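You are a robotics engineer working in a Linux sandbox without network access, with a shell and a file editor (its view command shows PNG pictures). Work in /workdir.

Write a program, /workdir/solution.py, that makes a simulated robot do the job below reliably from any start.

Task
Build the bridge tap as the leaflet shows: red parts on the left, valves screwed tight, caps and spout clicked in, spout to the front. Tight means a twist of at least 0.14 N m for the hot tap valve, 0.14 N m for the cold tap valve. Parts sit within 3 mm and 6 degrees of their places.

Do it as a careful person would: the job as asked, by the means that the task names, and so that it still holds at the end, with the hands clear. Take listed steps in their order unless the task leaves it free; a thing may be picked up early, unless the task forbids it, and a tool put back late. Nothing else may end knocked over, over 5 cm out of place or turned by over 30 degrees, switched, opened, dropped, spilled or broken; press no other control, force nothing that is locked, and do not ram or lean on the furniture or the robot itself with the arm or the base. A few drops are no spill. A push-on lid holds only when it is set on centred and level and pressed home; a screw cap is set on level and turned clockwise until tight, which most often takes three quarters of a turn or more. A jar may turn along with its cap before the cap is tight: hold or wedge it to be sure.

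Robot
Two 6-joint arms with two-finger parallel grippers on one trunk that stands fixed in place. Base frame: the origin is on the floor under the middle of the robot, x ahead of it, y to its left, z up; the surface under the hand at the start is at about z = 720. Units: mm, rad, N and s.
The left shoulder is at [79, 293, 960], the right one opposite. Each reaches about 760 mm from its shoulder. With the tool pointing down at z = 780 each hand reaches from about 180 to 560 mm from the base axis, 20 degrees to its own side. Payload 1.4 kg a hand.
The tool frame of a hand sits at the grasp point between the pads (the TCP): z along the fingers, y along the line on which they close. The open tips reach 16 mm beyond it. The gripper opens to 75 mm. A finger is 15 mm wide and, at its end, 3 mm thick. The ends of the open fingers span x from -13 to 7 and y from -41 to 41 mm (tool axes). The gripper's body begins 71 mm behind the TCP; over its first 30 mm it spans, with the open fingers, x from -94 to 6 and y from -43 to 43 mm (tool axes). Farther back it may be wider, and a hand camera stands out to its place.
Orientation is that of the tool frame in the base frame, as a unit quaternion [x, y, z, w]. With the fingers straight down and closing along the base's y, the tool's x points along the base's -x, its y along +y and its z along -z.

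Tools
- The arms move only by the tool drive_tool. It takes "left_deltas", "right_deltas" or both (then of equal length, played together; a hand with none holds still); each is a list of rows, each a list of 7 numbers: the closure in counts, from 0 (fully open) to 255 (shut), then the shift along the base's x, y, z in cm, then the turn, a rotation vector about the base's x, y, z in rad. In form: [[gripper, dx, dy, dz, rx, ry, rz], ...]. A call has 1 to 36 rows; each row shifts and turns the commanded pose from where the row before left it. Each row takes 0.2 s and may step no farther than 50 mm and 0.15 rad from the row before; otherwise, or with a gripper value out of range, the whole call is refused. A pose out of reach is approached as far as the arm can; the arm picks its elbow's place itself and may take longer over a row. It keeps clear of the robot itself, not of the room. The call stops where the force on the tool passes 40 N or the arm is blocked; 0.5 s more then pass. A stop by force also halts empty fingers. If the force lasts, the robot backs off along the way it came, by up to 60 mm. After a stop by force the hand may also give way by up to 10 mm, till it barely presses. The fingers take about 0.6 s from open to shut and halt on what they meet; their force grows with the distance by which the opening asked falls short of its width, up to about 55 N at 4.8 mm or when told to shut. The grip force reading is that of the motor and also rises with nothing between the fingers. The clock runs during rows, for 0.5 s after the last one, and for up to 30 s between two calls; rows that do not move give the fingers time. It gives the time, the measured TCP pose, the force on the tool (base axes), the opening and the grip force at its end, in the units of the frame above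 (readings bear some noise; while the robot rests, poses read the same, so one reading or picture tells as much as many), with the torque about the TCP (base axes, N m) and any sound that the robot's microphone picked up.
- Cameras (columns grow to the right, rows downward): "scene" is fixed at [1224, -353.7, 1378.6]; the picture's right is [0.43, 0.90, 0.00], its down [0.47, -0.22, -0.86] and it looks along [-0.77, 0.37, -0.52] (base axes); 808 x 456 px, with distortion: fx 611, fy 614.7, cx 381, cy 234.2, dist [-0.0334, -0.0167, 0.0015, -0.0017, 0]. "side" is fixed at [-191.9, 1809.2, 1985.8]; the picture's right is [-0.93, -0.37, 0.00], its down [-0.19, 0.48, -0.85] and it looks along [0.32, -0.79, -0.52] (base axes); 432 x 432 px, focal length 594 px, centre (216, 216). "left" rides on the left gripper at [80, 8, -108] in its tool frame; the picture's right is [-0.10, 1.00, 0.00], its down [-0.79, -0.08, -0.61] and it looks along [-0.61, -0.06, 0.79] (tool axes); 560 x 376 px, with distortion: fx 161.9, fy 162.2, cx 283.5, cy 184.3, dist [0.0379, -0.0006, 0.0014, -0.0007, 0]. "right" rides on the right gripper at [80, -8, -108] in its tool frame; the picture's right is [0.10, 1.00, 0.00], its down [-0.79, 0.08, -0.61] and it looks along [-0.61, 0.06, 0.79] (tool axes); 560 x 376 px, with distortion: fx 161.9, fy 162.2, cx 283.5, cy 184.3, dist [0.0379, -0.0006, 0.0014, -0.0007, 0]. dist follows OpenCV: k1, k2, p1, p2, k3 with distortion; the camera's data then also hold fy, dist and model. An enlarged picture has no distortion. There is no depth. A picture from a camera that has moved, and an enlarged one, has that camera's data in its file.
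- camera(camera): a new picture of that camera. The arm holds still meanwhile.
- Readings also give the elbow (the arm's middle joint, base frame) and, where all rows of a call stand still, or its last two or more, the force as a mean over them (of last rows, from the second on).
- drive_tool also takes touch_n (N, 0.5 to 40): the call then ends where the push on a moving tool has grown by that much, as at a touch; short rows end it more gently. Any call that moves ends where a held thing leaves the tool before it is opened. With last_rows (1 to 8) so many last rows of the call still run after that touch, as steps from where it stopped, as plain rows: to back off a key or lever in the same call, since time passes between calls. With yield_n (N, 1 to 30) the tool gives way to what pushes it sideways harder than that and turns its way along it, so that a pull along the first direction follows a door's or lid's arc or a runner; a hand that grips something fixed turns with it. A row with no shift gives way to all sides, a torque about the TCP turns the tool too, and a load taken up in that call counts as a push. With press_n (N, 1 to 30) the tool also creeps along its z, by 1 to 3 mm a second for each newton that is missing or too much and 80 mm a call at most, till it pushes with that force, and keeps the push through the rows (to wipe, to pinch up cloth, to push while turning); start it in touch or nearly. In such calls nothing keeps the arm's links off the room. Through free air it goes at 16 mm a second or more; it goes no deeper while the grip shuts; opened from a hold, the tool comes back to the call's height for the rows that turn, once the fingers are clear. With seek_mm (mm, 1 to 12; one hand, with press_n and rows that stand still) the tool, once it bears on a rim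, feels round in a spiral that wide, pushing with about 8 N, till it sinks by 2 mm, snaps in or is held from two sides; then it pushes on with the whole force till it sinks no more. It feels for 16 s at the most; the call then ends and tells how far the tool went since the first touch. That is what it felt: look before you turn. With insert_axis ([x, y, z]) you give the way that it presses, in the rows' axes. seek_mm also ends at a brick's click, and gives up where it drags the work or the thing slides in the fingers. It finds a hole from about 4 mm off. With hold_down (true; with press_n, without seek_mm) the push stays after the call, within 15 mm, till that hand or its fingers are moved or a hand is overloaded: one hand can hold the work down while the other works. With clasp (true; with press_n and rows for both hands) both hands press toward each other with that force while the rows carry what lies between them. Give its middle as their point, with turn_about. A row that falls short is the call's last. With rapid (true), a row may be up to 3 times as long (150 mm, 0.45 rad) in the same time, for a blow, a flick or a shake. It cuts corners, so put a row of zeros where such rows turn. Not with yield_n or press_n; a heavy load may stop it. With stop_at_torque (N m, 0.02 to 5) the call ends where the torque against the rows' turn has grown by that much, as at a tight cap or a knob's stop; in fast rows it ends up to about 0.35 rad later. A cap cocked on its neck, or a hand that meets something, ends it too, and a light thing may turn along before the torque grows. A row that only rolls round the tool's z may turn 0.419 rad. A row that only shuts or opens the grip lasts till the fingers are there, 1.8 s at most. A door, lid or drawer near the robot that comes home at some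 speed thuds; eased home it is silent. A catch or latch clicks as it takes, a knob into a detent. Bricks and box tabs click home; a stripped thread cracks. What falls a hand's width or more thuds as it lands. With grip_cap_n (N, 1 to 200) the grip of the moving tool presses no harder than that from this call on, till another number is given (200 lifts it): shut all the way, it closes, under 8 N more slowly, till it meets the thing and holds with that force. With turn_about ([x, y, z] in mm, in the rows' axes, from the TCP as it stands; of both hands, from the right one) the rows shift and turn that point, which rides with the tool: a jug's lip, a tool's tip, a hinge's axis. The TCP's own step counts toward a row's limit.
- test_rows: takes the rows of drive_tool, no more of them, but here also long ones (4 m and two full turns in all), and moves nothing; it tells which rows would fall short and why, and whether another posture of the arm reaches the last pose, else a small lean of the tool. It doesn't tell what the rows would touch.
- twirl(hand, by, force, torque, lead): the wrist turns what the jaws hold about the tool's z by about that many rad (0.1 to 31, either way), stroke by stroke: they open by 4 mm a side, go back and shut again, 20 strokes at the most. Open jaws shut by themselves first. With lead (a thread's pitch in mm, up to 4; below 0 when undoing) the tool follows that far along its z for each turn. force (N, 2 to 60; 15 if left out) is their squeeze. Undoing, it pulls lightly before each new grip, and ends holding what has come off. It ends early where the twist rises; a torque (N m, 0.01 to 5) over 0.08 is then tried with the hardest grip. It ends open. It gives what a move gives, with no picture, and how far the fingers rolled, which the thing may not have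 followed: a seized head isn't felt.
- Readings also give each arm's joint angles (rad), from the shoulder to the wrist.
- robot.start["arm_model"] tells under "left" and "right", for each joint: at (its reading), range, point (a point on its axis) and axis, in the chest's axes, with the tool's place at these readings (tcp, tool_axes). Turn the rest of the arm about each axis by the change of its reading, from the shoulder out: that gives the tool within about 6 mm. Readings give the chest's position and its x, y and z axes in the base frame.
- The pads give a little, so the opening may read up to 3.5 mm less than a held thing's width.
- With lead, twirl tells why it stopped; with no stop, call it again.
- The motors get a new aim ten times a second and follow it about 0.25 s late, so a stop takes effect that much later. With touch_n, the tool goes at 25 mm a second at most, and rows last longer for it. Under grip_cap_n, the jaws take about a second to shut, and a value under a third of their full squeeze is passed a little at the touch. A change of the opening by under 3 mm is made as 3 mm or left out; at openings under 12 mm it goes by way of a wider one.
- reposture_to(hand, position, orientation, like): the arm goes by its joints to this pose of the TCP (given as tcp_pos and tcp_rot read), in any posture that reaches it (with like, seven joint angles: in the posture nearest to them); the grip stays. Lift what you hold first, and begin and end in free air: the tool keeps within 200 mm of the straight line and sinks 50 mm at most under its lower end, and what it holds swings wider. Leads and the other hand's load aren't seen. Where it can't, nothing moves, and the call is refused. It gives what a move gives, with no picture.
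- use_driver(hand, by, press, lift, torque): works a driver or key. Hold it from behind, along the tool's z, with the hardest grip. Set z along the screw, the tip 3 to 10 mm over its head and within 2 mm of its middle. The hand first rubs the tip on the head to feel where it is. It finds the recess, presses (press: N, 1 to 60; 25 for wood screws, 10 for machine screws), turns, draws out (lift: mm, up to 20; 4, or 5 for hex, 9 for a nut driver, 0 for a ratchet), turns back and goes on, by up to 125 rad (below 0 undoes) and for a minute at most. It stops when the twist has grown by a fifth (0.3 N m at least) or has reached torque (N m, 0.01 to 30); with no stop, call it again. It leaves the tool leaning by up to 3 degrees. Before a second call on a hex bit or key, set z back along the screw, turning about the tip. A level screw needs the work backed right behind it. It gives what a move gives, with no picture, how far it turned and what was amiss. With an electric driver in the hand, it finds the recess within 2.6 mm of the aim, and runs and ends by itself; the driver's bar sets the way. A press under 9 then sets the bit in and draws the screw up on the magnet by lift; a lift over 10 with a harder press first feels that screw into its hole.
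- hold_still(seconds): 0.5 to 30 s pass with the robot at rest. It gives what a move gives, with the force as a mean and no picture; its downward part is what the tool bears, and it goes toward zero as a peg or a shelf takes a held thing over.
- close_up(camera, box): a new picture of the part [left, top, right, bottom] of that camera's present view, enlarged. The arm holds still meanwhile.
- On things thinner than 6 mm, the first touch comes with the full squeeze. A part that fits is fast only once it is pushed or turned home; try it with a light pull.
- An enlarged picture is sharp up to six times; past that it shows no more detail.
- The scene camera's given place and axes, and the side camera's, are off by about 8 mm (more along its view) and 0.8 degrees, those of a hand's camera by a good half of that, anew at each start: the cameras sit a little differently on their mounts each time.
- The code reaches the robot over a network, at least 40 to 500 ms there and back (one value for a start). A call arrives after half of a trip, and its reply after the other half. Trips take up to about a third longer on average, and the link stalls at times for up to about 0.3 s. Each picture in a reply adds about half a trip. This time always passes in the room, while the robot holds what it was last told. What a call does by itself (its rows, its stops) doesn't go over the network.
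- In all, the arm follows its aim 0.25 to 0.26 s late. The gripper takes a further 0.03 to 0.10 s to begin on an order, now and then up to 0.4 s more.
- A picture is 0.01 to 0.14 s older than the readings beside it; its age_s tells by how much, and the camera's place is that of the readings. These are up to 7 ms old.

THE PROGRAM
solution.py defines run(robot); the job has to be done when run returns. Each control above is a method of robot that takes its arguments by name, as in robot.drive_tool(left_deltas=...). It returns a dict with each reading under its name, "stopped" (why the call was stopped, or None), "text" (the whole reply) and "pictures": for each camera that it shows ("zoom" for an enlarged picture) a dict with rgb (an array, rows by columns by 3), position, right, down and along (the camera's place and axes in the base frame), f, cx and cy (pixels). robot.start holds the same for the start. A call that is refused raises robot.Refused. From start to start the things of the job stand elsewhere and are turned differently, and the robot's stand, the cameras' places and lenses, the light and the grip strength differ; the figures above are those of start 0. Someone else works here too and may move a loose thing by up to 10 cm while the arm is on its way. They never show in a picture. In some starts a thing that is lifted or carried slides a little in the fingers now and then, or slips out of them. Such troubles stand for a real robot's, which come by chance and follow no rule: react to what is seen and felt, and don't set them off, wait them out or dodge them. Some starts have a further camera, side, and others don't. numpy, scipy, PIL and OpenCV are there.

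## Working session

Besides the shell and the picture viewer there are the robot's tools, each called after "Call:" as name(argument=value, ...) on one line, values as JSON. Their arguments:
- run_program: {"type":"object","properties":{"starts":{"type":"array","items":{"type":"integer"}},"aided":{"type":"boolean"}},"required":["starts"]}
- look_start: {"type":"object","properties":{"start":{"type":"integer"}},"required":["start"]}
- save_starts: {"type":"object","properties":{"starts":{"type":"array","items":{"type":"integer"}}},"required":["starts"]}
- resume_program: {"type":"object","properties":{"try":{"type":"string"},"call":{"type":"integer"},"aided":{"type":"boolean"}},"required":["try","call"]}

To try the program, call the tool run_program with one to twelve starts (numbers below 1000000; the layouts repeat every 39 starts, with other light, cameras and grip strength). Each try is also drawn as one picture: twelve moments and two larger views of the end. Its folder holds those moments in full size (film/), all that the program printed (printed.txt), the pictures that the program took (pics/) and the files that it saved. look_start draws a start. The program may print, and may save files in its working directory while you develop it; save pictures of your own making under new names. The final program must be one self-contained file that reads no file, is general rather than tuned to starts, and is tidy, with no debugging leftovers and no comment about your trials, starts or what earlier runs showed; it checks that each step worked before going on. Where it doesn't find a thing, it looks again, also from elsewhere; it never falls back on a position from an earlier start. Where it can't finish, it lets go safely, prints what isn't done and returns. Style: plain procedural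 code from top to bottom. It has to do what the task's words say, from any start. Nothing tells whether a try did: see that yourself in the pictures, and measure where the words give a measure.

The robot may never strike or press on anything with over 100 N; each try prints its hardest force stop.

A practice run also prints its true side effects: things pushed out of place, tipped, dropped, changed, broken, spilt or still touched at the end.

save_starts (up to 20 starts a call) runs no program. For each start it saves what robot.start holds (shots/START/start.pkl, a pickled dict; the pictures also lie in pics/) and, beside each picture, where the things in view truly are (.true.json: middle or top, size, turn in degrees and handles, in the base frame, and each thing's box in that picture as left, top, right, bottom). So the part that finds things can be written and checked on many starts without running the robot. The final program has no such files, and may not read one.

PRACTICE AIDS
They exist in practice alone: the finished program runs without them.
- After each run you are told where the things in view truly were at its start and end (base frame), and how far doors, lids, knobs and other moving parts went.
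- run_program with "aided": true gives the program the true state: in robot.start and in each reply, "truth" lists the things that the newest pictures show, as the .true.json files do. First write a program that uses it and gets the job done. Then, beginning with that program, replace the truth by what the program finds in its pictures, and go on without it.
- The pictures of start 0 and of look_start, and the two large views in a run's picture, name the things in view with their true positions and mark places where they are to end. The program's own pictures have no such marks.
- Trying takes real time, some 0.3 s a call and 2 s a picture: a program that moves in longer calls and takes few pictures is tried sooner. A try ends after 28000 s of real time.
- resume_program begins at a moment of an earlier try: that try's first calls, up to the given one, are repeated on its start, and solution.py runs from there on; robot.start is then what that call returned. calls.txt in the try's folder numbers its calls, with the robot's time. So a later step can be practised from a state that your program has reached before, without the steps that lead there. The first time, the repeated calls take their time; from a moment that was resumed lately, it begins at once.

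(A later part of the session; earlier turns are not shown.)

```bash
cd /workdir; cat dev/p_fit.py dev/p_arm.py dev/p_see.py
```

```text
from p_solid import *

# ---------------------------------------------------------------- fitting outlines to pictures

def make_view(picture):
    """A picture without distortion, with its camera pose and its maps of colour edges."""
    axes = np.array([picture['right'], picture['down'], picture['along']], float).T
    u, _, v = np.linalg.svd(axes)
    rgb = np.asarray(picture['rgb'], np.float32)
    tone = np.sqrt(cv2.GaussianBlur(rgb, (0, 0), .9) + 8) * 16
    r, g, b = cv2.split(tone)
    layers = cv2.merge([(r + g + b) * .25, (r + g) * .6 - b * 1.2, (r - g) * 1.1])
    dx, dy = cv2.Sobel(layers, -1, 1, 0, scale=.125), cv2.Sobel(layers, -1, 0, 1, scale=.125)
    xx, yy, xy = (dx * dx).sum(2), (dy * dy).sum(2), (dx * dy).sum(2)
    faint = max(1.0, 5 * float(np.percentile(xx + yy, 30)))
    return dict(T=pose(picture['position'], u @ v), f=float(picture['f']), rgb=rgb,
                c=np.array([picture['cx'], picture['cy']], float) - .5,
                edges=cv2.merge([xx - yy, 2 * xy, xx + yy]) / faint)


def sample(image, uv):
    flat = np.ascontiguousarray(uv.reshape(len(uv), -1, 2), np.float32)
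    return cv2.remap(image, flat, None, cv2.INTER_LINEAR).reshape(uv.shape[:-1] + image.shape[2:])


def across(view, T, points, tangents):
    """Pixels of outline points, and the picture's directions across the outline there."""
    uv = project(view, apply(T, points))[0]
    d = project(view, apply(T, points + .1 * tangents))[0] - uv
    d /= np.linalg.norm(d, axis=1)[:, None] + 1e-9
    return uv, np.c_[-d[:, 1], d[:, 0]]


def edges_near(view, uv, normal, reach):
    """Offsets and weights of the like-directed edges on a short line across each outline point."""
    steps = np.arange(-reach - 1, reach + 2)
    e = sample(view['edges'], uv[:, None] + normal[:, None] * steps[:, None])
    aligned = e[..., 0] * (normal[:, :1] ** 2 - normal[:, 1:] ** 2) + e[..., 1] * 2 * normal[:, :1] * normal[:, 1:]
    size = np.sqrt(np.maximum(aligned + e[..., 2], 0) / 2)
    a, b, c = size[:, :-2], size[:, 1:-1], size[:, 2:]
    peak = (b >= a) & (b > c)
    weight = np.clip(aligned / (e[..., 2] + 2), 0, 1)[:, 1:-1] ** 3 * peak
    return steps[1:-1] + .5 * (a - c) / np.where(peak, a - 2 * b + c, -1) * peak, weight


def pixel_rates(view, T, points, normal, pivot):
    """How fast outline points cross the picture as the thing shifts, and turns about the pivot."""
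    world = apply(T, points)
    c = apply(inv(view['T']), world)
    g = np.c_[normal, -(normal * c[:, :2]).sum(1) / c[:, 2]] * (view['f'] / c[:, 2:]) @ view['T'][:3, :3].T
    return np.c_[g, np.cross(world - pivot, g)]


def fit(solids, T, views, doubt, pivot=None, screens=(), reach=8, prior=None):
    """Moves a thing from pose T till its outline lies on the edges of the views. doubt is the spread of the prior
    pose (three shifts, three turns about the pivot). Gives the pose, the share of outline found and the spread left."""
    prior = T if prior is None else prior
    local = np.zeros(3) if pivot is None else pivot
    stiffness = np.diag(1 / np.square(doubt))
    share, info = 0.0, stiffness
    for width in [w for w in (reach, reach / 2) if w > 3] + [3, 2]:
        pivot, rates, offsets, weights = apply(T, local), [], [], []
        for view in views:
            points, tangents = outline(solids, T, view, screens)
            if len(points) > 8:
                uv, normal = across(view, T, points, tangents)
                offset, weight = edges_near(view, uv, normal, int(1.5 * width) + 1)
                rates.append(pixel_rates(view, T, points, normal, pivot))
                offsets.append(offset)
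                weights.append(weight)
        if not rates:
            return T, 0.0, np.array(doubt, float)
        rates, offsets, weights = map(np.concatenate, (rates, offsets, weights))
        off = np.r_[pivot - apply(prior, local), rotvec(T[:3, :3] @ prior[:3, :3].T)]
        step = np.zeros(6)
        for sigma in width * np.array([.6, .5, .42, .36, .3, .3]):
            miss = offsets - (rates @ step)[:, None]
            belief = weights * np.exp(-.5 * (miss / sigma) ** 2)
            total = belief.sum(1)
            trust = total / (total + .15) / (3 * sigma ** 2)
            info = rates.T @ (rates * trust[:, None]) + stiffness
            pull = rates.T @ (trust * (belief * miss).sum(1) / (total + 1e-9)) - stiffness @ (off + step)
            step += np.linalg.solve(info, pull)
        share = float((weights * np.exp(-.5 * (offsets - (rates @ step)[:, None]) ** 2)).max(1).mean())
        T = shifted(turned(T, step[3:], pivot), step[:3])
    return T, share, np.sqrt(np.diag(np.linalg.inv(info)))


def coarse_map(view, blur):
    if ('coarse', blur) not in view:
        e = view['edges']
        soft = e[..., :2] / (e[..., 2:] + 6 + cv2.GaussianBlur(e[..., 2], (0, 0), 2.5)[..., None])
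        view['coarse', blur] = cv2.GaussianBlur(soft, (0, 0), blur * .7)
    return view['coarse', blur]


def slide(solids, T, view, radius, pivot, screens=(), blur=2, keep=1):
    """The best places for a thing when it is slid across the view by up to radius (mm): (score, pose) each."""
    points, tangents = outline(solids, T, view, screens)
    if len(points) < 12:
        return []
    some = np.linspace(0, len(points) - 1, min(len(points), 220)).astype(int)
    uv, n = across(view, T, points[some], tangents[some])
    scale = view['f'] / project(view, apply(T, pivot))[1]
    half = int(radius * scale / blur) + 1
    edge = half * blur
    field = coarse_map(view, blur)
    padded = cv2.copyMakeBorder(field, edge, edge + 1, edge, edge + 1, cv2.BORDER_CONSTANT)
    score = np.zeros((2 * half + 1, 2 * half + 1, 2), np.float32)
    wanted = np.c_[n[:, 0] ** 2 - n[:, 1] ** 2, 2 * n[:, 0] * n[:, 1]].astype(np.float32)
    for (u, v), w in zip(np.round(uv).astype(int), wanted):
        score += padded[v:v + 2 * edge + 1:blur, u:u + 2 * edge + 1:blur] * w
    score = score.sum(2) / len(uv)
    v, u = np.nonzero(score >= cv2.dilate(score, np.ones((5, 5), np.uint8)))
    best = np.argsort(-score[v, u])[:keep]
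    return [(float(score[v[k], u[k]]), shifted(T, view['T'][:3, :2] @ [u[k] - half, v[k] - half] * blur / scale))
            for k in best]
from p_fit import *

# ---------------------------------------------------------------- the arms

# Joints: yaw, shoulder, elbow, wrist pitch, wrist yaw, roll. At zero the upper arm stands up and the tool points down.
LINKS = np.array([[20, 0, 0], [0, 0, 264], [245, 0, 60], [0, 0, -74], [0, 0, 0], [-44, 0, -166.3]])
AXES = np.array([Z, Y, Y, Y, X, Z])
LOWEST = np.array([-2.58, -1.53, -1.53, -3.10, -1.53, -2.05])
HIGHEST = np.array([2.58, 2.05, 1.48, -.035, 1.53, 2.05])
ZERO = np.array([0, 0, 1, 1, 1, 0]) * np.pi / 2
SIGNS = dict(left=np.array([-1, 1, 1, 1, 1, 1]), right=np.array([1, 1, 1, 1, -1, -1]))
FRICTION = np.array([.009, .0035, .012, .012, .0145, .0135])  # by how much a sliding joint trails its command
LEVERAGE = np.array([0, 5.5e-5, 1.3e-5, 7e-5, 0, 0])  # and how much more for each mm that the hand stands out from it
DROOP = np.array([.0008, .003, .003, .001, -.001, .0008])
STIFFNESS = np.array([80, 80, 80, 10, 10, 10]) * 1000.0
FLIP = np.diag([-1., 1, -1])

ARMS = {}
WORLD = dict(clicked=False, stopped=None)


def forward(arm, q):
    """The tool's pose for these joints, and how its point and turn change with each."""
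    R, p, points, axes = np.eye(3), arm['hub'], [], []
    for angle, axis, link in zip(q, AXES, LINKS):
        points.append(p)
        axes.append(R @ axis)
        R = R @ rot(axis * angle)
        p = p + R @ link
    return pose(p, R @ FLIP), np.c_[np.cross(axes, p - np.array(points)), axes].T


def inverse(arm, T):
    """The joints for one pose or many; not a number where the arm is too short."""
    R = T[..., :3, :3] @ FLIP
    w = T[..., :3, 3] - R @ LINKS[5] - arm['hub']
    yaw = np.arctan2(w[..., 1], w[..., 0])
    c, s = np.cos(yaw)[..., None], np.sin(yaw)[..., None]
    ahead, aside = c * R[..., 0, :] + s * R[..., 1, :], c * R[..., 1, :] - s * R[..., 0, :]
    pitch = wrap(np.arctan2(ahead[..., 2], R[..., 2, 2]) + 1) - 1
    r = np.hypot(w[..., 0], w[..., 1]) - LINKS[0, 0] - LINKS[3, 2] * np.sin(pitch)
    z = w[..., 2] - LINKS[3, 2] * np.cos(pitch)
    upper, fore = LINKS[1, 2], np.linalg.norm(LINKS[2])
    with np.errstate(invalid='ignore'):
        bend = np.arccos((r * r + z * z - upper ** 2 - fore ** 2) / (2 * upper * fore))
    shoulder = np.arctan2(r, z) - np.arctan2(fore * np.sin(bend), upper + fore * np.cos(bend))
    elbow = bend - np.arctan2(LINKS[2, 0], LINKS[2, 2])
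    return np.stack([yaw, shoulder, elbow, pitch - shoulder - elbow, -np.arcsin(np.clip(aside[..., 2], -1, 1)),
                     np.arctan2(aside[..., 0], aside[..., 1])], -1)


def take_readings(reply):
    for hand, arm in ARMS.items():
        q = (np.array(reply[hand + '_joint angles'])[[0, 1, 3, 4, 5, 6]] - ZERO) * SIGNS[hand]
        T, J = forward(arm, q)
        arm['q'] = q + np.linalg.pinv(J[:3]) @ (reply[hand + '_tcp_pos'] - T[:3, 3])
        arm['gap'] = reply[hand + '_finger_gap']
        arm['force'] = np.r_[reply[hand + '_contact_force'], reply[hand + '_torque']]
    WORLD['reply'] = reply
    return reply


def set_up_arms(robot):
    WORLD['robot'] = robot
    chest = np.array(robot.start['chest position'], float)
    for hand, y in (('left', 300), ('right', -300)):
        ARMS[hand] = dict(hand=hand, hub=chest.round() + [60, y, 0], grip=0, slack=np.zeros((2, 6)), load=None)
    take_readings(robot.start)
    for arm in ARMS.values():
        arm['aim'] = forward(arm, arm['q'])[0]


def send(arm, aims, **options):
    """Plays commanded joint sets, one a row (more rows where a step is too long). Tells whether all were played."""
    rows, last = [], arm['aim']
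    for q in aims:
        T = forward(arm, np.clip(q, LOWEST + .005, HIGHEST - .005))[0]
        shift, turn = T[:3, 3] - last[:3, 3], rotvec(T[:3, :3] @ last[:3, :3].T)
        count = int(max(np.linalg.norm(shift) / 49, np.linalg.norm(turn) / .147)) + 1
        rows += [[arm['grip']] + (np.r_[shift / 10, turn] / count).tolist()] * count
        last = T
    arm['aim'] = last
    for part in np.array_split(rows, (len(rows) + 35) // 36):
        part = [[int(row[0])] + row[1:].tolist() for row in part]
        reply = take_readings(WORLD['robot'].drive_tool(**{arm['hand'] + '_deltas': part}, **options))
        WORLD['stopped'] = reply['stopped']
        WORLD['clicked'] |= any(word in line for line in reply['text'].split('\n') if 'heard' in line
                                for word in ('snap', 'click'))
        if reply['stopped']:
            regain(arm)
            return False
    return True


def regain(arm):
    """After a stop, gives the arm a known command again."""
    T = forward(arm, np.clip(at_rest(arm, arm['q']), LOWEST + .005, HIGHEST - .005))[0]
    try:
        reply = take_readings(WORLD['robot'].reposture_to(
            hand=arm['hand'], position=T[:3, 3].tolist(), orientation=Rotation.from_matrix(T[:3, :3]).as_quat().tolist(),
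            like=list(WORLD['reply'][arm['hand'] + '_joint angles'])))
        arm['aim'] = forward(arm, arm['q'])[0] if reply['stopped'] else T
    except WORLD['robot'].Refused:
        arm['aim'] = forward(arm, arm['q'])[0]


def command(arm, q, side=0, push=np.zeros(6)):
    """What to command so that the joints come to q, each sliding to the given side (0: at rest) against its friction,
    while the tool bears its load and puts a force and torque (N, N mm) on the work."""
    T, J = forward(arm, q)
    load = np.zeros(6)
    if arm['load']:
        weight, centre = arm['load']
        load = weight * J.T @ np.r_[Z, np.cross(T[:3, :3] @ centre, Z)] / STIFFNESS
    levers = J.T @ np.r_[Z, np.cross(T[:3, :3] @ [-44, 0, -110], Z)]
    band = FRICTION + LEVERAGE * np.abs(levers) + .06 * np.abs(load) + (arm['slack'][0] - arm['slack'][1]) / 2
    return q - DROOP + arm['slack'].mean(0) + side * band + load + J.T @ push / STIFFNESS


def at_rest(arm, q):
    """The command that leaves the joints at q. Under a load it lets friction bear a share, to stay near the tool."""
    lead = np.linalg.norm((forward(arm, command(arm, q))[0] - forward(arm, q)[0])[:3, 3])
    return command(arm, q, np.clip((lead - 35) / 30, 0, .75) * np.array([0, 1, .4, .5, 0, 0]))


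def follow(arm, path, learn=True, push=np.zeros(6), **options):
    """Takes the joints through a path, and learns their friction from where they end."""
    side, last, aims = np.zeros(6), arm['q'], []
    for q in path:
        side = np.clip(side + (q - last) / .0012, -1, 1)
        aims.append(command(arm, q, side, push))
        last = q
    before = arm['q']  # dev
    done = send(arm, aims + aims[-1:] * 2 + [at_rest(arm, last)], **options)
    trace(arm, before, last, side, aims[-1], learn, len(aims))  # dev
    if done and learn:
        miss = np.clip(last - arm['q'], -.012, .012) * .2
        arm['slack'] = np.clip(arm['slack'] + miss * np.array([side > .99, side < -.99]), -.012, .012)
    return done


def eased(count):
    t = np.arange(1, count + 1) / count
    return t * t * (3 - 2 * t)
from p_arm import *
from p_parts import *

# ---------------------------------------------------------------- where the hands truly are

POSTURE = np.array([0, .3, 0, -1, 0, 0])
ARM_DOUBT = np.r_[np.full(6, .03), np.full(6, .006), 6, 6, 6, .012, .012, .012, 2, 2, 2]


def set_up_cameras(robot):
    for hand, arm in ARMS.items():
        picture = robot.start['pictures'][hand]
        arm['optics'] = {key: picture[key] for key in ('f', 'fy', 'cx', 'cy', 'dist')}
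        arm['size'] = np.array(picture['rgb'].shape[1::-1], float)
        arm['mount'] = inv(forward(arm, arm['q'])[0]) @ make_view(picture)['T']
        arm.update(lens=arm['mount'], errors=np.zeros(21), sightings=[], part=None)


def lens_on_wrist(arm, errors):
    return arm['mount'] @ pose(errors[12:15], rot(errors[15:18]))


def camera_pose(arm, q, errors):
    """errors: the joints' offsets and scales, the camera's shift and turn on its mount, the shift of the arm's foot."""
    T = forward(arm, q + errors[:6] + errors[6:12] * (q - POSTURE))[0]
    return shifted(T, errors[18:]) @ lens_on_wrist(arm, errors)


def tool(arm, q=None):
    return camera_pose(arm, arm['q'] if q is None else q, arm['errors']) @ inv(arm['lens'])


def joints(arm, T):
    """The joint readings at which the tool truly has the pose (or poses) T."""
    e = arm['errors']
    q = inverse(arm, pose(-e[18:]) @ T @ (arm['lens'] @ inv(lens_on_wrist(arm, e))))
    return (q - e[:6] + e[6:12] * POSTURE) / (1 + e[6:12])


def calibrate():
    """Finds the errors of both arms, and the level deck's place, that best explain all sightings of the deck."""
    def deck(x):
        return pose(x[42:45], rot(Z * x[45]))

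    def misses(x):
        found = []
        for arm, errors in zip(ARMS.values(), x[:42].reshape(2, 21)):
            found.append(errors / ARM_DOUBT)
            for q, seen in arm['sightings']:
                D = inv(deck(x)) @ camera_pose(arm, q, errors) @ seen
                found.append(np.r_[D[:3, 3] / .7, rotvec(D[:3, :3]) / .003])
        return np.concatenate(found)

    x = np.r_[ARMS['left']['errors'], ARMS['right']['errors'], WORLD['deck'][:3, 3], heading(WORLD['deck'][:3, 0])]
    scale = np.r_[ARM_DOUBT, ARM_DOUBT, 5, 5, 5, .01]
    for loss in ('linear', 'cauchy'):
        x = least_squares(misses, x, x_scale=scale, loss=loss, f_scale=2.5, max_nfev=6).x
    ARMS['left']['errors'], ARMS['right']['errors'], WORLD['deck'] = x[:21], x[21:42], deck(x)
    log('calibrated', [len(a['sightings']) for a in ARMS.values()], 'rms', np.sqrt(np.mean(misses(x) ** 2)), 'deck', x[42:])  # dev


# ---------------------------------------------------------------- pictures

def pixels(arm, camera, points):
    c = apply(inv(camera), points)
    o = arm['optics']
    x = c[..., :2] / np.maximum(c[..., 2:], 20)
    r2 = np.minimum((x * x).sum(-1, keepdims=True), 6)
    return x * (1 + o['dist'][0] * r2 + o['dist'][1] * r2 * r2) * [o['f'], o['fy']] + [o['cx'], o['cy']]


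def look(arm, points, margin=8):
    """An enlarged picture from the hand's camera that takes in these points, and margin (mm) round them."""
    camera = camera_pose(arm, arm['q'], arm['errors'])
    uv = np.clip(pixels(arm, camera, points), 0, arm['size'])
    extra = margin * arm['optics']['f'] / np.linalg.norm(np.mean(points, 0) - camera[:3, 3])
    size = arm['size'] * np.clip(((np.ptp(uv, axis=0) + 2 * extra) / arm['size']).max(), .17, 1)
    corner = np.clip((uv.min(0) + uv.max(0) - size) / 2, 0, arm['size'] - size)
    reply = WORLD['robot'].close_up(camera=arm['hand'], box=[int(v) for v in np.r_[corner, corner + size]])
    view = make_view(reply['pictures']['zoom'])
    view.update(T=camera, q=arm['q'], tool=tool(arm), hand=moved(make_gripper(arm['gap']), tool(arm), False))
    return view


def seek(solids, T, views, doubt, pivot, screens=(), radius=8, twists=()):
    """Fits a thing that is near pose T, also from other places across the first view and under the given twists."""
    starts = [T]
    for twist in [np.zeros(3), *twists]:
        found = slide(solids, turned(T, twist, apply(T, pivot)), views[0], radius, pivot, screens, 3, 1 if len(twists) else 2)
        starts += [S for _, S in found]
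    fits = [fit(solids, S, views, doubt, pivot, screens, 10) for S in starts]
    best = max(range(len(fits)), key=lambda k: fits[k][1] + .02 * (k == 0))
    return fits[best][:2]


def sight_fingers(arm):
    """Finds how the camera truly sits behind the open fingers."""
    fingers = make_fingers(arm['gap'])
    view = look(arm, apply(tool(arm), [(6, -46, 16), (6, 46, 16), (-15, -46, -15), (-15, 46, -15)]), 6)
    view['T'] = arm['mount']
    nearer = [shifted(np.eye(4), arm['mount'][:3, 2] * d) for d in (-8, 0, 8)]
    T, share = max((seek(fingers, S, [view], [8, 8, 8, .006, .002, .006], PAD, radius=18) for S in nearer), key=lambda f: f[1])
    show(view, [(fingers, T)], 'fingers %.2f %s' % (share, T[:3, 3].round(1)))  # dev
    if share > arm.get('lens_share', .4):
        arm['lens'], arm['lens_share'] = inv(T) @ arm['mount'], share
    return share > .62


def sight_deck(arm, radius):
    """One more sighting of the bare deck for the calibration."""
    D = WORLD['deck']
    view = look(arm, apply(D, [(x, y, z) for x in (-55, 55) for y in (-140, 140) for z in (-30, 20)]), radius)
    twists = [view['T'][:3, 2] * a for a in (-.07, -.035, .035, .07)] if radius > 20 else []
    T, share = seek(DECK, D, [view], [12, 12, 12, .05, .05, .05], np.zeros(3), view['hand'], radius, twists)
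    T, share, _ = fit(DECK, T, [view], [12, 12, 12, .05, .05, .05], screens=view['hand'])
    show(view, [(DECK, T)], 'deck %.2f %s' % (share, (T - D)[:3, 3].round(1)))  # dev
    if share > .45:
        arm['sightings'].append((view['q'], inv(view['T']) @ T))
    return share > .45
```

```bash
cd /workdir; cat dev/p_hold.py dev/p_work.py
```

```text
from p_plan import *

# ---------------------------------------------------------------- picking up and letting go

def is_level(T):
    return abs(T[2, 2]) > .9988


def levelled(T, middle):
    return turned(T, swing(T[:3, 2], Z * T[2, 2]), apply(T, middle))


def sight_part(arm, part, radius):
    """Looks at a loose part from where the hand is, and corrects its pose. Tells whether it is there."""
    kind, T = part['kind'], part['T']
    view = look(arm, apply(T, kind['skin']), radius + 2)
    tilt = .008 if is_level(T) and kind['order'] != 1 else .08
    twists = [T[:3, 2] * a * (3 if kind['order'] == 6 else 1) for a in (-.12, .12)] if kind['order'] > 1 else []
    screens = view['hand'] + hand_solids(partner(arm)) + things(part)
    T, share = seek(kind['solids'], T, [view], [5, 5, 4, tilt, tilt, .1], kind['middle'], screens, radius, twists)
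    show(view, [(kind['solids'], T)], '%s %.2f %s' % (part['name'], share, apply(T, kind['middle']) - apply(part['T'], kind['middle'])))  # dev
    if share > .38:
        part['T'] = T
    return share > .38


def holding(arm):
    """Tells whether the part is still between the fingers. If not, its place is no longer known."""
    if arm['part'] and abs(arm['gap'] - arm['width'] + 1) > 5:
        log('LOST', arm['part']['name'], arm['gap'])  # dev
        arm['part']['T'] = arm['part'] = arm['load'] = None
    return arm['part'] is not None


def grasp(arm, part, goal, width, way=Z):
    """Comes to a part from the side of way, with the tool at about this pose, and grips it. Tells whether it has it."""
    hold = inv(part['T']) @ goal
    leeway = WIDE if min(room(goal[None], opening(np.array([width + 2])), surroundings(part))) > 0 else NARROW
    arm['grip'], arm['width'] = counts(opening(width, leeway)), width
    travel(arm, shifted(goal, RISE * way))
    for radius in (20, 8):
        before = part['T']
        if not sight_part(arm, part, radius):
            part['T'] = None
            return False
        if not part['kind']['order'] in (1, 4):
            part['T'] = nearest_like(part['kind'], part['T'], before)
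        goal = part['T'] @ hold
        if radius == 20:
            glide(arm, shifted(goal, 24 * way))
            steer(arm, shifted(goal, 24 * way), (leeway / 7, 4, .03, .045), tries=4)
    glide(arm, shifted(goal, way), 6, learn=False)
    steer(arm, goal, (1.4, 1.4, .03, .045), tries=5)
    held = inv(tool(arm)) @ part['T']
    set_gap(arm, 0)
    log('gripped', part['name'], arm['gap'], width)  # dev
    if abs(arm['gap'] - width + 1) > 4:
        set_gap(arm, opening(width, leeway))
        glide(arm, shifted(tool(arm), RISE * way), 8, learn=False)
        return False
    arm['part'], arm['held'] = part, shifted(held, -Y * apply(held, apply(hold, PAD))[1])
    arm['load'] = part['kind']['weight'], apply(held, part['kind']['centre'])
    return True


def pick(arm, part, goal, width):
    if grasp(arm, part, goal, width):
        glide(arm, shifted(tool(arm), RISE * Z), 8, learn=False)
    return holding(arm)


def carried(arm):
    return tool(arm) @ arm['held']


def sight_held(arm, view, screens):
    """Corrects the pose of the part in the hand. Gives the share of its outline that was found."""
    kind, held = arm['part']['kind'], arm['held']
    back = inv(view['tool'])
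    own, screens = dict(view, T=back @ view['T']), moved(view['hand'] + screens, back)
    pivot = apply(inv(held), PAD)
    held, share, _ = fit(kind['solids'], held, [own], [1.5, .5, 1.5, .015, .03, .015], pivot, screens, 12)
    if share < .5:
        other, better = seek(kind['solids'], held, [own], [3, 1, 3, .03, .15, .03], pivot, screens, 12,
                             [Y * a for a in (-.45, -.3, -.15, .15, .3, .45)])
        if better > share + .06:
            held, share = other, better
    arm['held'] = held
    return share


def check_hold(arm):
    """Looks at how the part sits in the fingers. Tells whether the hand still has it."""
    if holding(arm):
        view = look(arm, apply(carried(arm), arm['part']['kind']['skin']))
        share = sight_held(arm, view, things())
        show(view, [(arm['part']['kind']['solids'], carried(arm))], 'hold %.2f %s' % (share, arm['held'][:3, 3].round(1)))  # dev
    return holding(arm)


def let_go(arm, way=Z):
    """Opens the fingers and draws the hand back."""
    leeway = WIDE if min(room(tool(arm)[None], opening(np.array([arm['width']])), things())) > 0 else NARROW
    arm['part']['T'] = carried(arm)
    arm['part'] = arm['load'] = None
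    send(arm, [at_rest(arm, arm['q'])])
    set_gap(arm, opening(arm['width'], leeway))
    glide(arm, shifted(tool(arm), RISE * way), 8, learn=False)


def sink(arm, depth):
    """Lets the shoulder alone take the held part down, so that friction keeps the other joints where they are."""
    shoulder = np.eye(6)[1] * depth / -rates(arm, apply(arm['held'], arm['part']['kind']['tip']))[2, 1]
    send(arm, [command(arm, arm['q'] + shoulder * t, np.array([0, 1, 0, .3, 0, 0])) for t in (.3, .6, 1, 1)])


def put_down(arm, part, stand, goal):
    """Sets the held part down at the pose stand. goal is about where the tool ends."""
    travel(arm, shifted(goal, RISE * Z))
    if check_hold(arm):
        goal = nearest_like(part['kind'], stand, carried(arm)) @ inv(arm['held'])
        glide(arm, shifted(goal, 10 * Z), 8)
        steer(arm, shifted(goal, 8 * Z), (5, 4, .03, .08), tries=3)
        sink(arm, (tool(arm) - goal)[2, 3] + 6)
    if holding(arm):
        let_go(arm)
        if not sight_part(arm, part, 20):
            part['T'] = None


# ---------------------------------------------------------------- putting in place

def seat_of(part):
    return (part['base']['T'] if part['base'] else WORLD['deck']) @ part['seat']


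def nearest_like(kind, seat, T):
    """Of the poses that come to the same as the seat, the one nearest to T."""
    own = inv(seat) @ T
    angle = heading((rot(swing(own[:3, 2], Z)) @ own[:3, :3])[:, 0])
    return seat @ spin(angle - wrap(angle, 2 * np.pi / kind['order']) if kind['order'] in (1, 4) else angle)


def work_under(part):
    """The seated parts that show where a part's seat is, and their solids in the seat's frame."""
    under = [p for p in WORLD['parts'] if p['seated'] and p is not part and (p is part['base'] or p['base'] is part['base'])]
    solids = [s for p in under for s in placed(p)] + ([] if part['base'] else moved(DECK, WORLD['deck']))
    return under, moved(solids, inv(seat_of(part)))


def find_work(view, part, seat, screens, doubt):
    """The pose of a part's seat in a picture. If the work has been pushed aside, all of it is moved along."""
    under, work = work_under(part)
    screens = screens + things(part, *under)[len(DECK) - 1:]
    T, share = seek(work, seat, [view], [doubt] * 3 + [.004] * 3, np.zeros(3), screens, 2 * doubt)
    if share < .3:
        other, better = seek(work, seat, [view], [5, 5, 5, .004, .004, .02], np.zeros(3), screens, 30)
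        if better > share + .08:
            T, share = other, better
    off = (T - seat_of(part))[:3, 3] * [1, 1, 0]
    if share > .35 and np.linalg.norm(off) > 8:
        log('WORK MOVED', off)  # dev
        WORLD['deck'] = shifted(WORLD['deck'], off)
        for p in WORLD['parts']:
            p['T'] = shifted(p['T'], off) if p['seated'] else p['T']
    view['share'] = share  # dev
    return T


def sight_seat(arm, part, seat, doubt):
    """One picture of the held part and the work under it. Corrects the part's pose in the hand; gives the seat's."""
    kind = part['kind']
    near = kind['skin'][kind['skin'][:, 2] < 72]
    view = look(arm, np.r_[apply(carried(arm), near), apply(shifted(seat, -12 * Z), near)], 6)
    held = sight_held(arm, view, moved(work_under(part)[1], seat))
    T = find_work(view, part, seat, view['hand'] + moved(kind['solids'], carried(arm)), doubt)
    show(view, [(work_under(part)[1], T), (kind['solids'], carried(arm))], 'seat %.2f %s held %.2f %s at %s' % (view['share'], (T - seat)[:3, 3].round(1), held, arm['held'][:3, 3].round(1), (inv(T) @ carried(arm))[:3, 3].round(1)))  # dev
    return T


def sight_seated(arm, part):
    """Looks at a part that was left on its seat. Gives its height over the seat, the seat's pose and the share of its
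    outline found."""
    kind, seat = part['kind'], seat_of(part)
    near = kind['skin'][kind['skin'][:, 2] < 72]
    view = look(arm, np.r_[apply(seat, near), apply(shifted(seat, -20 * Z), near)], 8)
    S = find_work(view, part, seat, view['hand'] + placed(part), 3)
    prior = shifted(part['T'], (S - seat)[:3, 3])
    screens = view['hand'] + moved(work_under(part)[1], S)
    play, turns = (.15, [0, -20, 20]) if kind['order'] == 6 else (.6, [0, -10, 10] if kind['order'] == 4 else [0])
    T, share = max((fit(kind['solids'], prior @ spin(a), [view], [play, play, 2, .004, .004, .2], None, screens, 10)[:2]
                    for a in np.radians(turns)), key=lambda f: f[1])
    show(view, [(work_under(part)[1], S), (kind['solids'], T)], 'seated %.2f %.2f %s yaw %.1f' % (view['share'], share, (inv(S) @ T)[:3, 3].round(1), np.degrees(heading((inv(S) @ T)[:3, 0]))))  # dev
    height = (T - S)[2, 3]
    part['T'] = seat_of(part) @ pose(height * Z) @ spin(heading((inv(S) @ T)[:3, 0]))
    return height, S, share


def height_over(arm, seat):
    return (inv(seat) @ carried(arm))[2, 3]


def line_up(arm, part, seat):
    """Brings the held part just over where it enters, guided by pictures. Gives the seat as last seen, or None."""
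    kind = part['kind']
    turn = .006 if part['name'] == 'body' else .03 if kind['order'] in (1, 4) else .2
    hover = 6 + .6 * kind['weight']
    for attempt in range(18):
        if not holding(arm):
            break
        seat = sight_seat(arm, part, seat, 1.5 if attempt else 4)
        now = carried(arm)
        entry = shifted(nearest_like(kind, seat, now), kind['entry'] * seat[:3, 2])
        tip = apply(arm['held'], kind['tip'])
        way = rates(arm, tip)[:3, 1]
        way = way / -way[2]
        off = apply(now, kind['tip']) - apply(entry, kind['tip'])
        aside, askew = np.linalg.norm(off + way * off[2]), np.abs(rotvec(entry[:3, :3] @ now[:3, :3].T))
        log('line up', attempt, 'off', (off + way * off[2])[:2], off[2], 'tilt', rotvec(entry[:3, :3] @ now[:3, :3].T) * 57.3)  # dev
        slack = 1 + .07 * attempt
        if aside < .4 * kind['catch'] * slack and off[2] < hover + 5 and (askew < slack * np.array([.03, .03, 1.5 * turn])).all():
            return seat
        goal = shifted(entry, -hover * way) @ inv(arm['held'])
        if not np.isfinite(joints(arm, goal)).all():
            break
        if off[2] < 0 and aside > kind['catch']:
            glide(arm, shifted(tool(arm), (10 - off[2]) * Z), 6, learn=False)
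        elif off[2] > hover + 7:
            steer(arm, shifted(goal, (off[2] - hover) * Z), (2, 5, .03, 2 * turn), tip, tries=2)
            glide(arm, goal, 6)
        steer(arm, goal, (kind['catch'] * .35, 3.5, .024, turn), tip, way, 3)


def press(arm, depth, force, circle=0):
    """Pushes the held part straight down by up to depth (mm) with about this force (N), and eases off. With circle
    (mm) the wrist meanwhile takes it round in a widening spiral."""
    tip = apply(arm['held'], arm['part']['kind']['tip'])
    J = rates(arm, tip)
    down = np.linalg.solve(J, np.r_[-depth * Z, 0, 0, 0])
    push, side = -force * np.r_[Z, np.cross(tool(arm)[:3, :3] @ tip, Z)], np.array([0, 1, 1, 1, 0, 0.])
    ramp = np.linspace(0, 1, 3 + int(force / 8))[1:]
    aims = [command(arm, arm['q'] + down * share, side, share * push) for share in np.r_[ramp, 1, 1]]
    for t in np.linspace(0, 1, 16) if circle else ():
        way = np.array([np.cos(4 * np.pi * t), np.sin(4 * np.pi * t)])
        wrist, shake = np.zeros(6), side.copy()
        wrist[3:5] = np.linalg.solve(J[:2, 3:5], way)
        shake[3:5] = np.clip(2 * wrist[3:5] * np.linalg.norm(J[:2, 3:5], axis=0), -1, 1)
        aims.append(command(arm, arm['q'] + down + wrist * circle * (.4 + .6 * t), shake, push))
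    aims += [command(arm, arm['q'] + down, 0, share * push) for share in np.r_[ramp[-2::-1], 0, 0]]
    log('press', depth, force, circle)  # dev
    send(arm, aims)


def enter(arm, part, seat):
    """Lowers the lined-up part into its seat's mouth. Gives the seat as last seen, or None if it did not go in."""
    inside = part['kind']['entry'] - 3.3
    sink(arm, height_over(arm, seat) - inside + 3.7)
    for force, circle in ((3, 1), (5, 2), (0, 0)):
        if not holding(arm):
            break
        seat = sight_seat(arm, part, seat, 2.5)
        if height_over(arm, seat) < inside:
            return seat
        if force:
            press(arm, 3, force, circle)


def push_home(arm, part, seat):
    """Takes the entered part down its seat, with no more force than it needs. Tells whether it is home."""
    sort = part['sort']
    rest = THREAD if sort == 'valve' else 0
    if height_over(arm, seat) > rest + 7:
        glide(arm, shifted(nearest_like(part['kind'], seat, carried(arm)), (rest + 2) * Z) @ inv(arm['held']), 3.5, False)
    sink(arm, min(height_over(arm, seat) - rest, 6) + 4)
    forces = (10, 16, 22, 28, 34, 40, 46, 46) if sort in ('cap', 'bush', 'spout') else (3, 5, 8, 12, 18)
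    for attempt, force in enumerate(forces + (0,)):
        if not holding(arm):
            break
        seat = sight_seat(arm, part, seat, 3)
        height = height_over(arm, seat) - rest
        if sort in ('cap', 'spout') and (WORLD['clicked'] and height < 2 or not force and height < .8):
            return True
        if sort not in ('cap', 'spout') and height < (2 if sort == 'valve' or attempt > 2 else 1):
            return True
        if force:
            press(arm, np.clip(height, 0, 8) + 1, force, 1.2 * (height > 3.5 and force < 20))
    return False


THREAD = 5.5  # how high over its seat a valve rests on its thread


def insert(arm, part, goal):
    """Carries the held part over its seat and puts it in. goal is about where the tool ends."""
    kind = part['kind']
    travel(arm, shifted(goal, (kind['clear'] + 18) * Z))
    WORLD['clicked'] = False
    for attempt in range(4):
        seat = line_up(arm, part, seat_of(part))
        mark('lined ' + part['name'])  # dev
        if seat is None:
            break
        seat = enter(arm, part, seat)
        if seat is not None and push_home(arm, part, seat):
            return True
        if holding(arm):
            glide(arm, shifted(tool(arm), (kind['entry'] + 10 - height_over(arm, seat_of(part))) * Z), 5, learn=False)
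    if holding(arm):
        glide(arm, shifted(tool(arm), (kind['clear'] + 18 - height_over(arm, seat_of(part))) * Z), 6, learn=False)
    return False
from p_hold import *

# ---------------------------------------------------------------- screwing

STEM, NUT = 33, 12.5  # how high over a valve's seat the pads take its stem, and its nut
TIGHT = .35  # N m


def round_valve(seat, height, azimuth, pitch):
    return tool_pose(seat[:3, 3] + height * Z, azimuth, pitch) @ pose(-PAD)


def plan_strokes(part):
    """The hand and the tool's lean that give the longest stroke round a valve, and the azimuths of its ends."""
    seat, solids, angles = seat_of(part), surroundings(part), np.radians(np.arange(-120, 121, 5))
    plans = []
    for (hand, arm), pitch in itertools.product(ARMS.items(), np.radians(np.arange(25, 66, 5))):
        good = np.ones(len(angles), bool)
        for height, gap in ((STEM + 6, 26.), (NUT, 42.)):
            poses = np.array([round_valve(seat, height, a, pitch) for a in angles])
            q = joints(arm, poses)
            good &= (comfort(q) > -6) & (q[:, 2] > -.8) & (room(poses, np.full(len(poses), gap), solids)[1] > 2)
        for usable, run in itertools.groupby(range(len(angles)), good.__getitem__):
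            run = list(run)
            spare = max(0, len(run) - 27) // 2
            if usable:
                plans.append((min(len(run), 27) + .2 * spare - 6 * pitch, hand, pitch, angles[run[-1] - spare], angles[run[0] + spare]))
    return max(plans)[1:]


def swing_round(arm, axis, angle, pace, **options):
    """Takes the tool round the upright axis through a point."""
    T = tool(arm)
    poses = np.array([turned(T, Z * angle * t, axis) for t in eased(int(abs(angle) / pace) + 2)])
    path = joints(arm, poses)
    return np.isfinite(path).all() and follow(arm, path, False, **options)


def azimuth_of(arm):
    return heading(tool(arm)[:3, 1]) - np.pi / 2


def run_down(arm, part, pitch, first, last):
    """Turns the valve in by its stem, stroke by stroke. Tells whether it came down to its seat."""
    heights = []
    while len(heights) < 30:
        height, seat, _ = sight_seated(arm, part)
        heights.append(height)
        if height < .6 or len(heights) > 4 and heights[-5] - height < .5:
            break
        steer(arm, round_valve(seat, STEM + height, first, pitch), (2.2, 3, .035, .08), tries=4)
        set_gap(arm, 0)
        swing_round(arm, seat[:3, 3], last - first, .085, push=np.r_[-1.5 * Z, 0, 0, 0])
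        set_gap(arm, 24)
        back = [round_valve(seat, STEM + height, last + (first - last) * t, pitch) for t in eased(int((first - last) / .12) + 2)]
        follow(arm, joints(arm, np.array(back)))
    return heights[-1] < 1.5


def tighten(arm, part, pitch, first, last):
    """Turns the valve by the flats of its nut till the torque stops it and it goes no farther."""
    flats, middle = np.pi / 6, (first + last) / 2 + .15
    set_gap(arm, 42)
    for attempt in range(10):
        height, seat, _ = sight_seated(arm, part)
        goal = round_valve(seat, NUT + height, middle + wrap(heading(part['T'][:3, 0]) + flats - middle, np.pi / 3), pitch)
        if np.linalg.norm((tool(arm) - goal)[:3, 3]) > 6 or abs(azimuth_of(arm) - heading(goal[:3, 2])) > .06:
            glide(arm, shifted(goal, 7 * Z))
            steer(arm, shifted(goal, 7 * Z), (2, 3, .03, .05), tries=3)
            glide(arm, goal, 4, learn=False)
        steer(arm, goal, (1.6, 1.6, .03, .04), tries=5)
        set_gap(arm, 0)
        gap, before, stopped = arm['gap'], azimuth_of(arm), False
        if gap > 24.6:
            flats += np.pi / 6
        elif gap > 20:
            swing_round(arm, seat[:3, 3], -.5, .016, stop_at_torque=TIGHT)
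            stopped = 'torque' in str(WORLD['stopped'])
        gone = before - azimuth_of(arm)
        log('tighten gap', gap, 'stopped', stopped, 'gone', np.degrees(gone))  # dev
        set_gap(arm, 42)
        if stopped and gone < .06:
            return sight_seated(arm, part)[0] < 1.2
    return False


def screw(part):
    hand, pitch, first, last = plan_strokes(part)
    log('strokes', hand, np.degrees([pitch, first, last]))  # dev
    arm = take_turn(hand)
    arm['grip'] = counts(24)
    goal = round_valve(seat_of(part), STEM + 6, first, pitch)
    travel(arm, shifted(goal, 35 * Z))
    glide(arm, goal, 6)
    done = run_down(arm, part, pitch, first, last) and tighten(arm, part, pitch, first, last)
    glide(arm, shifted(tool(arm), 65 * Z), 8, learn=False)
    return done
```

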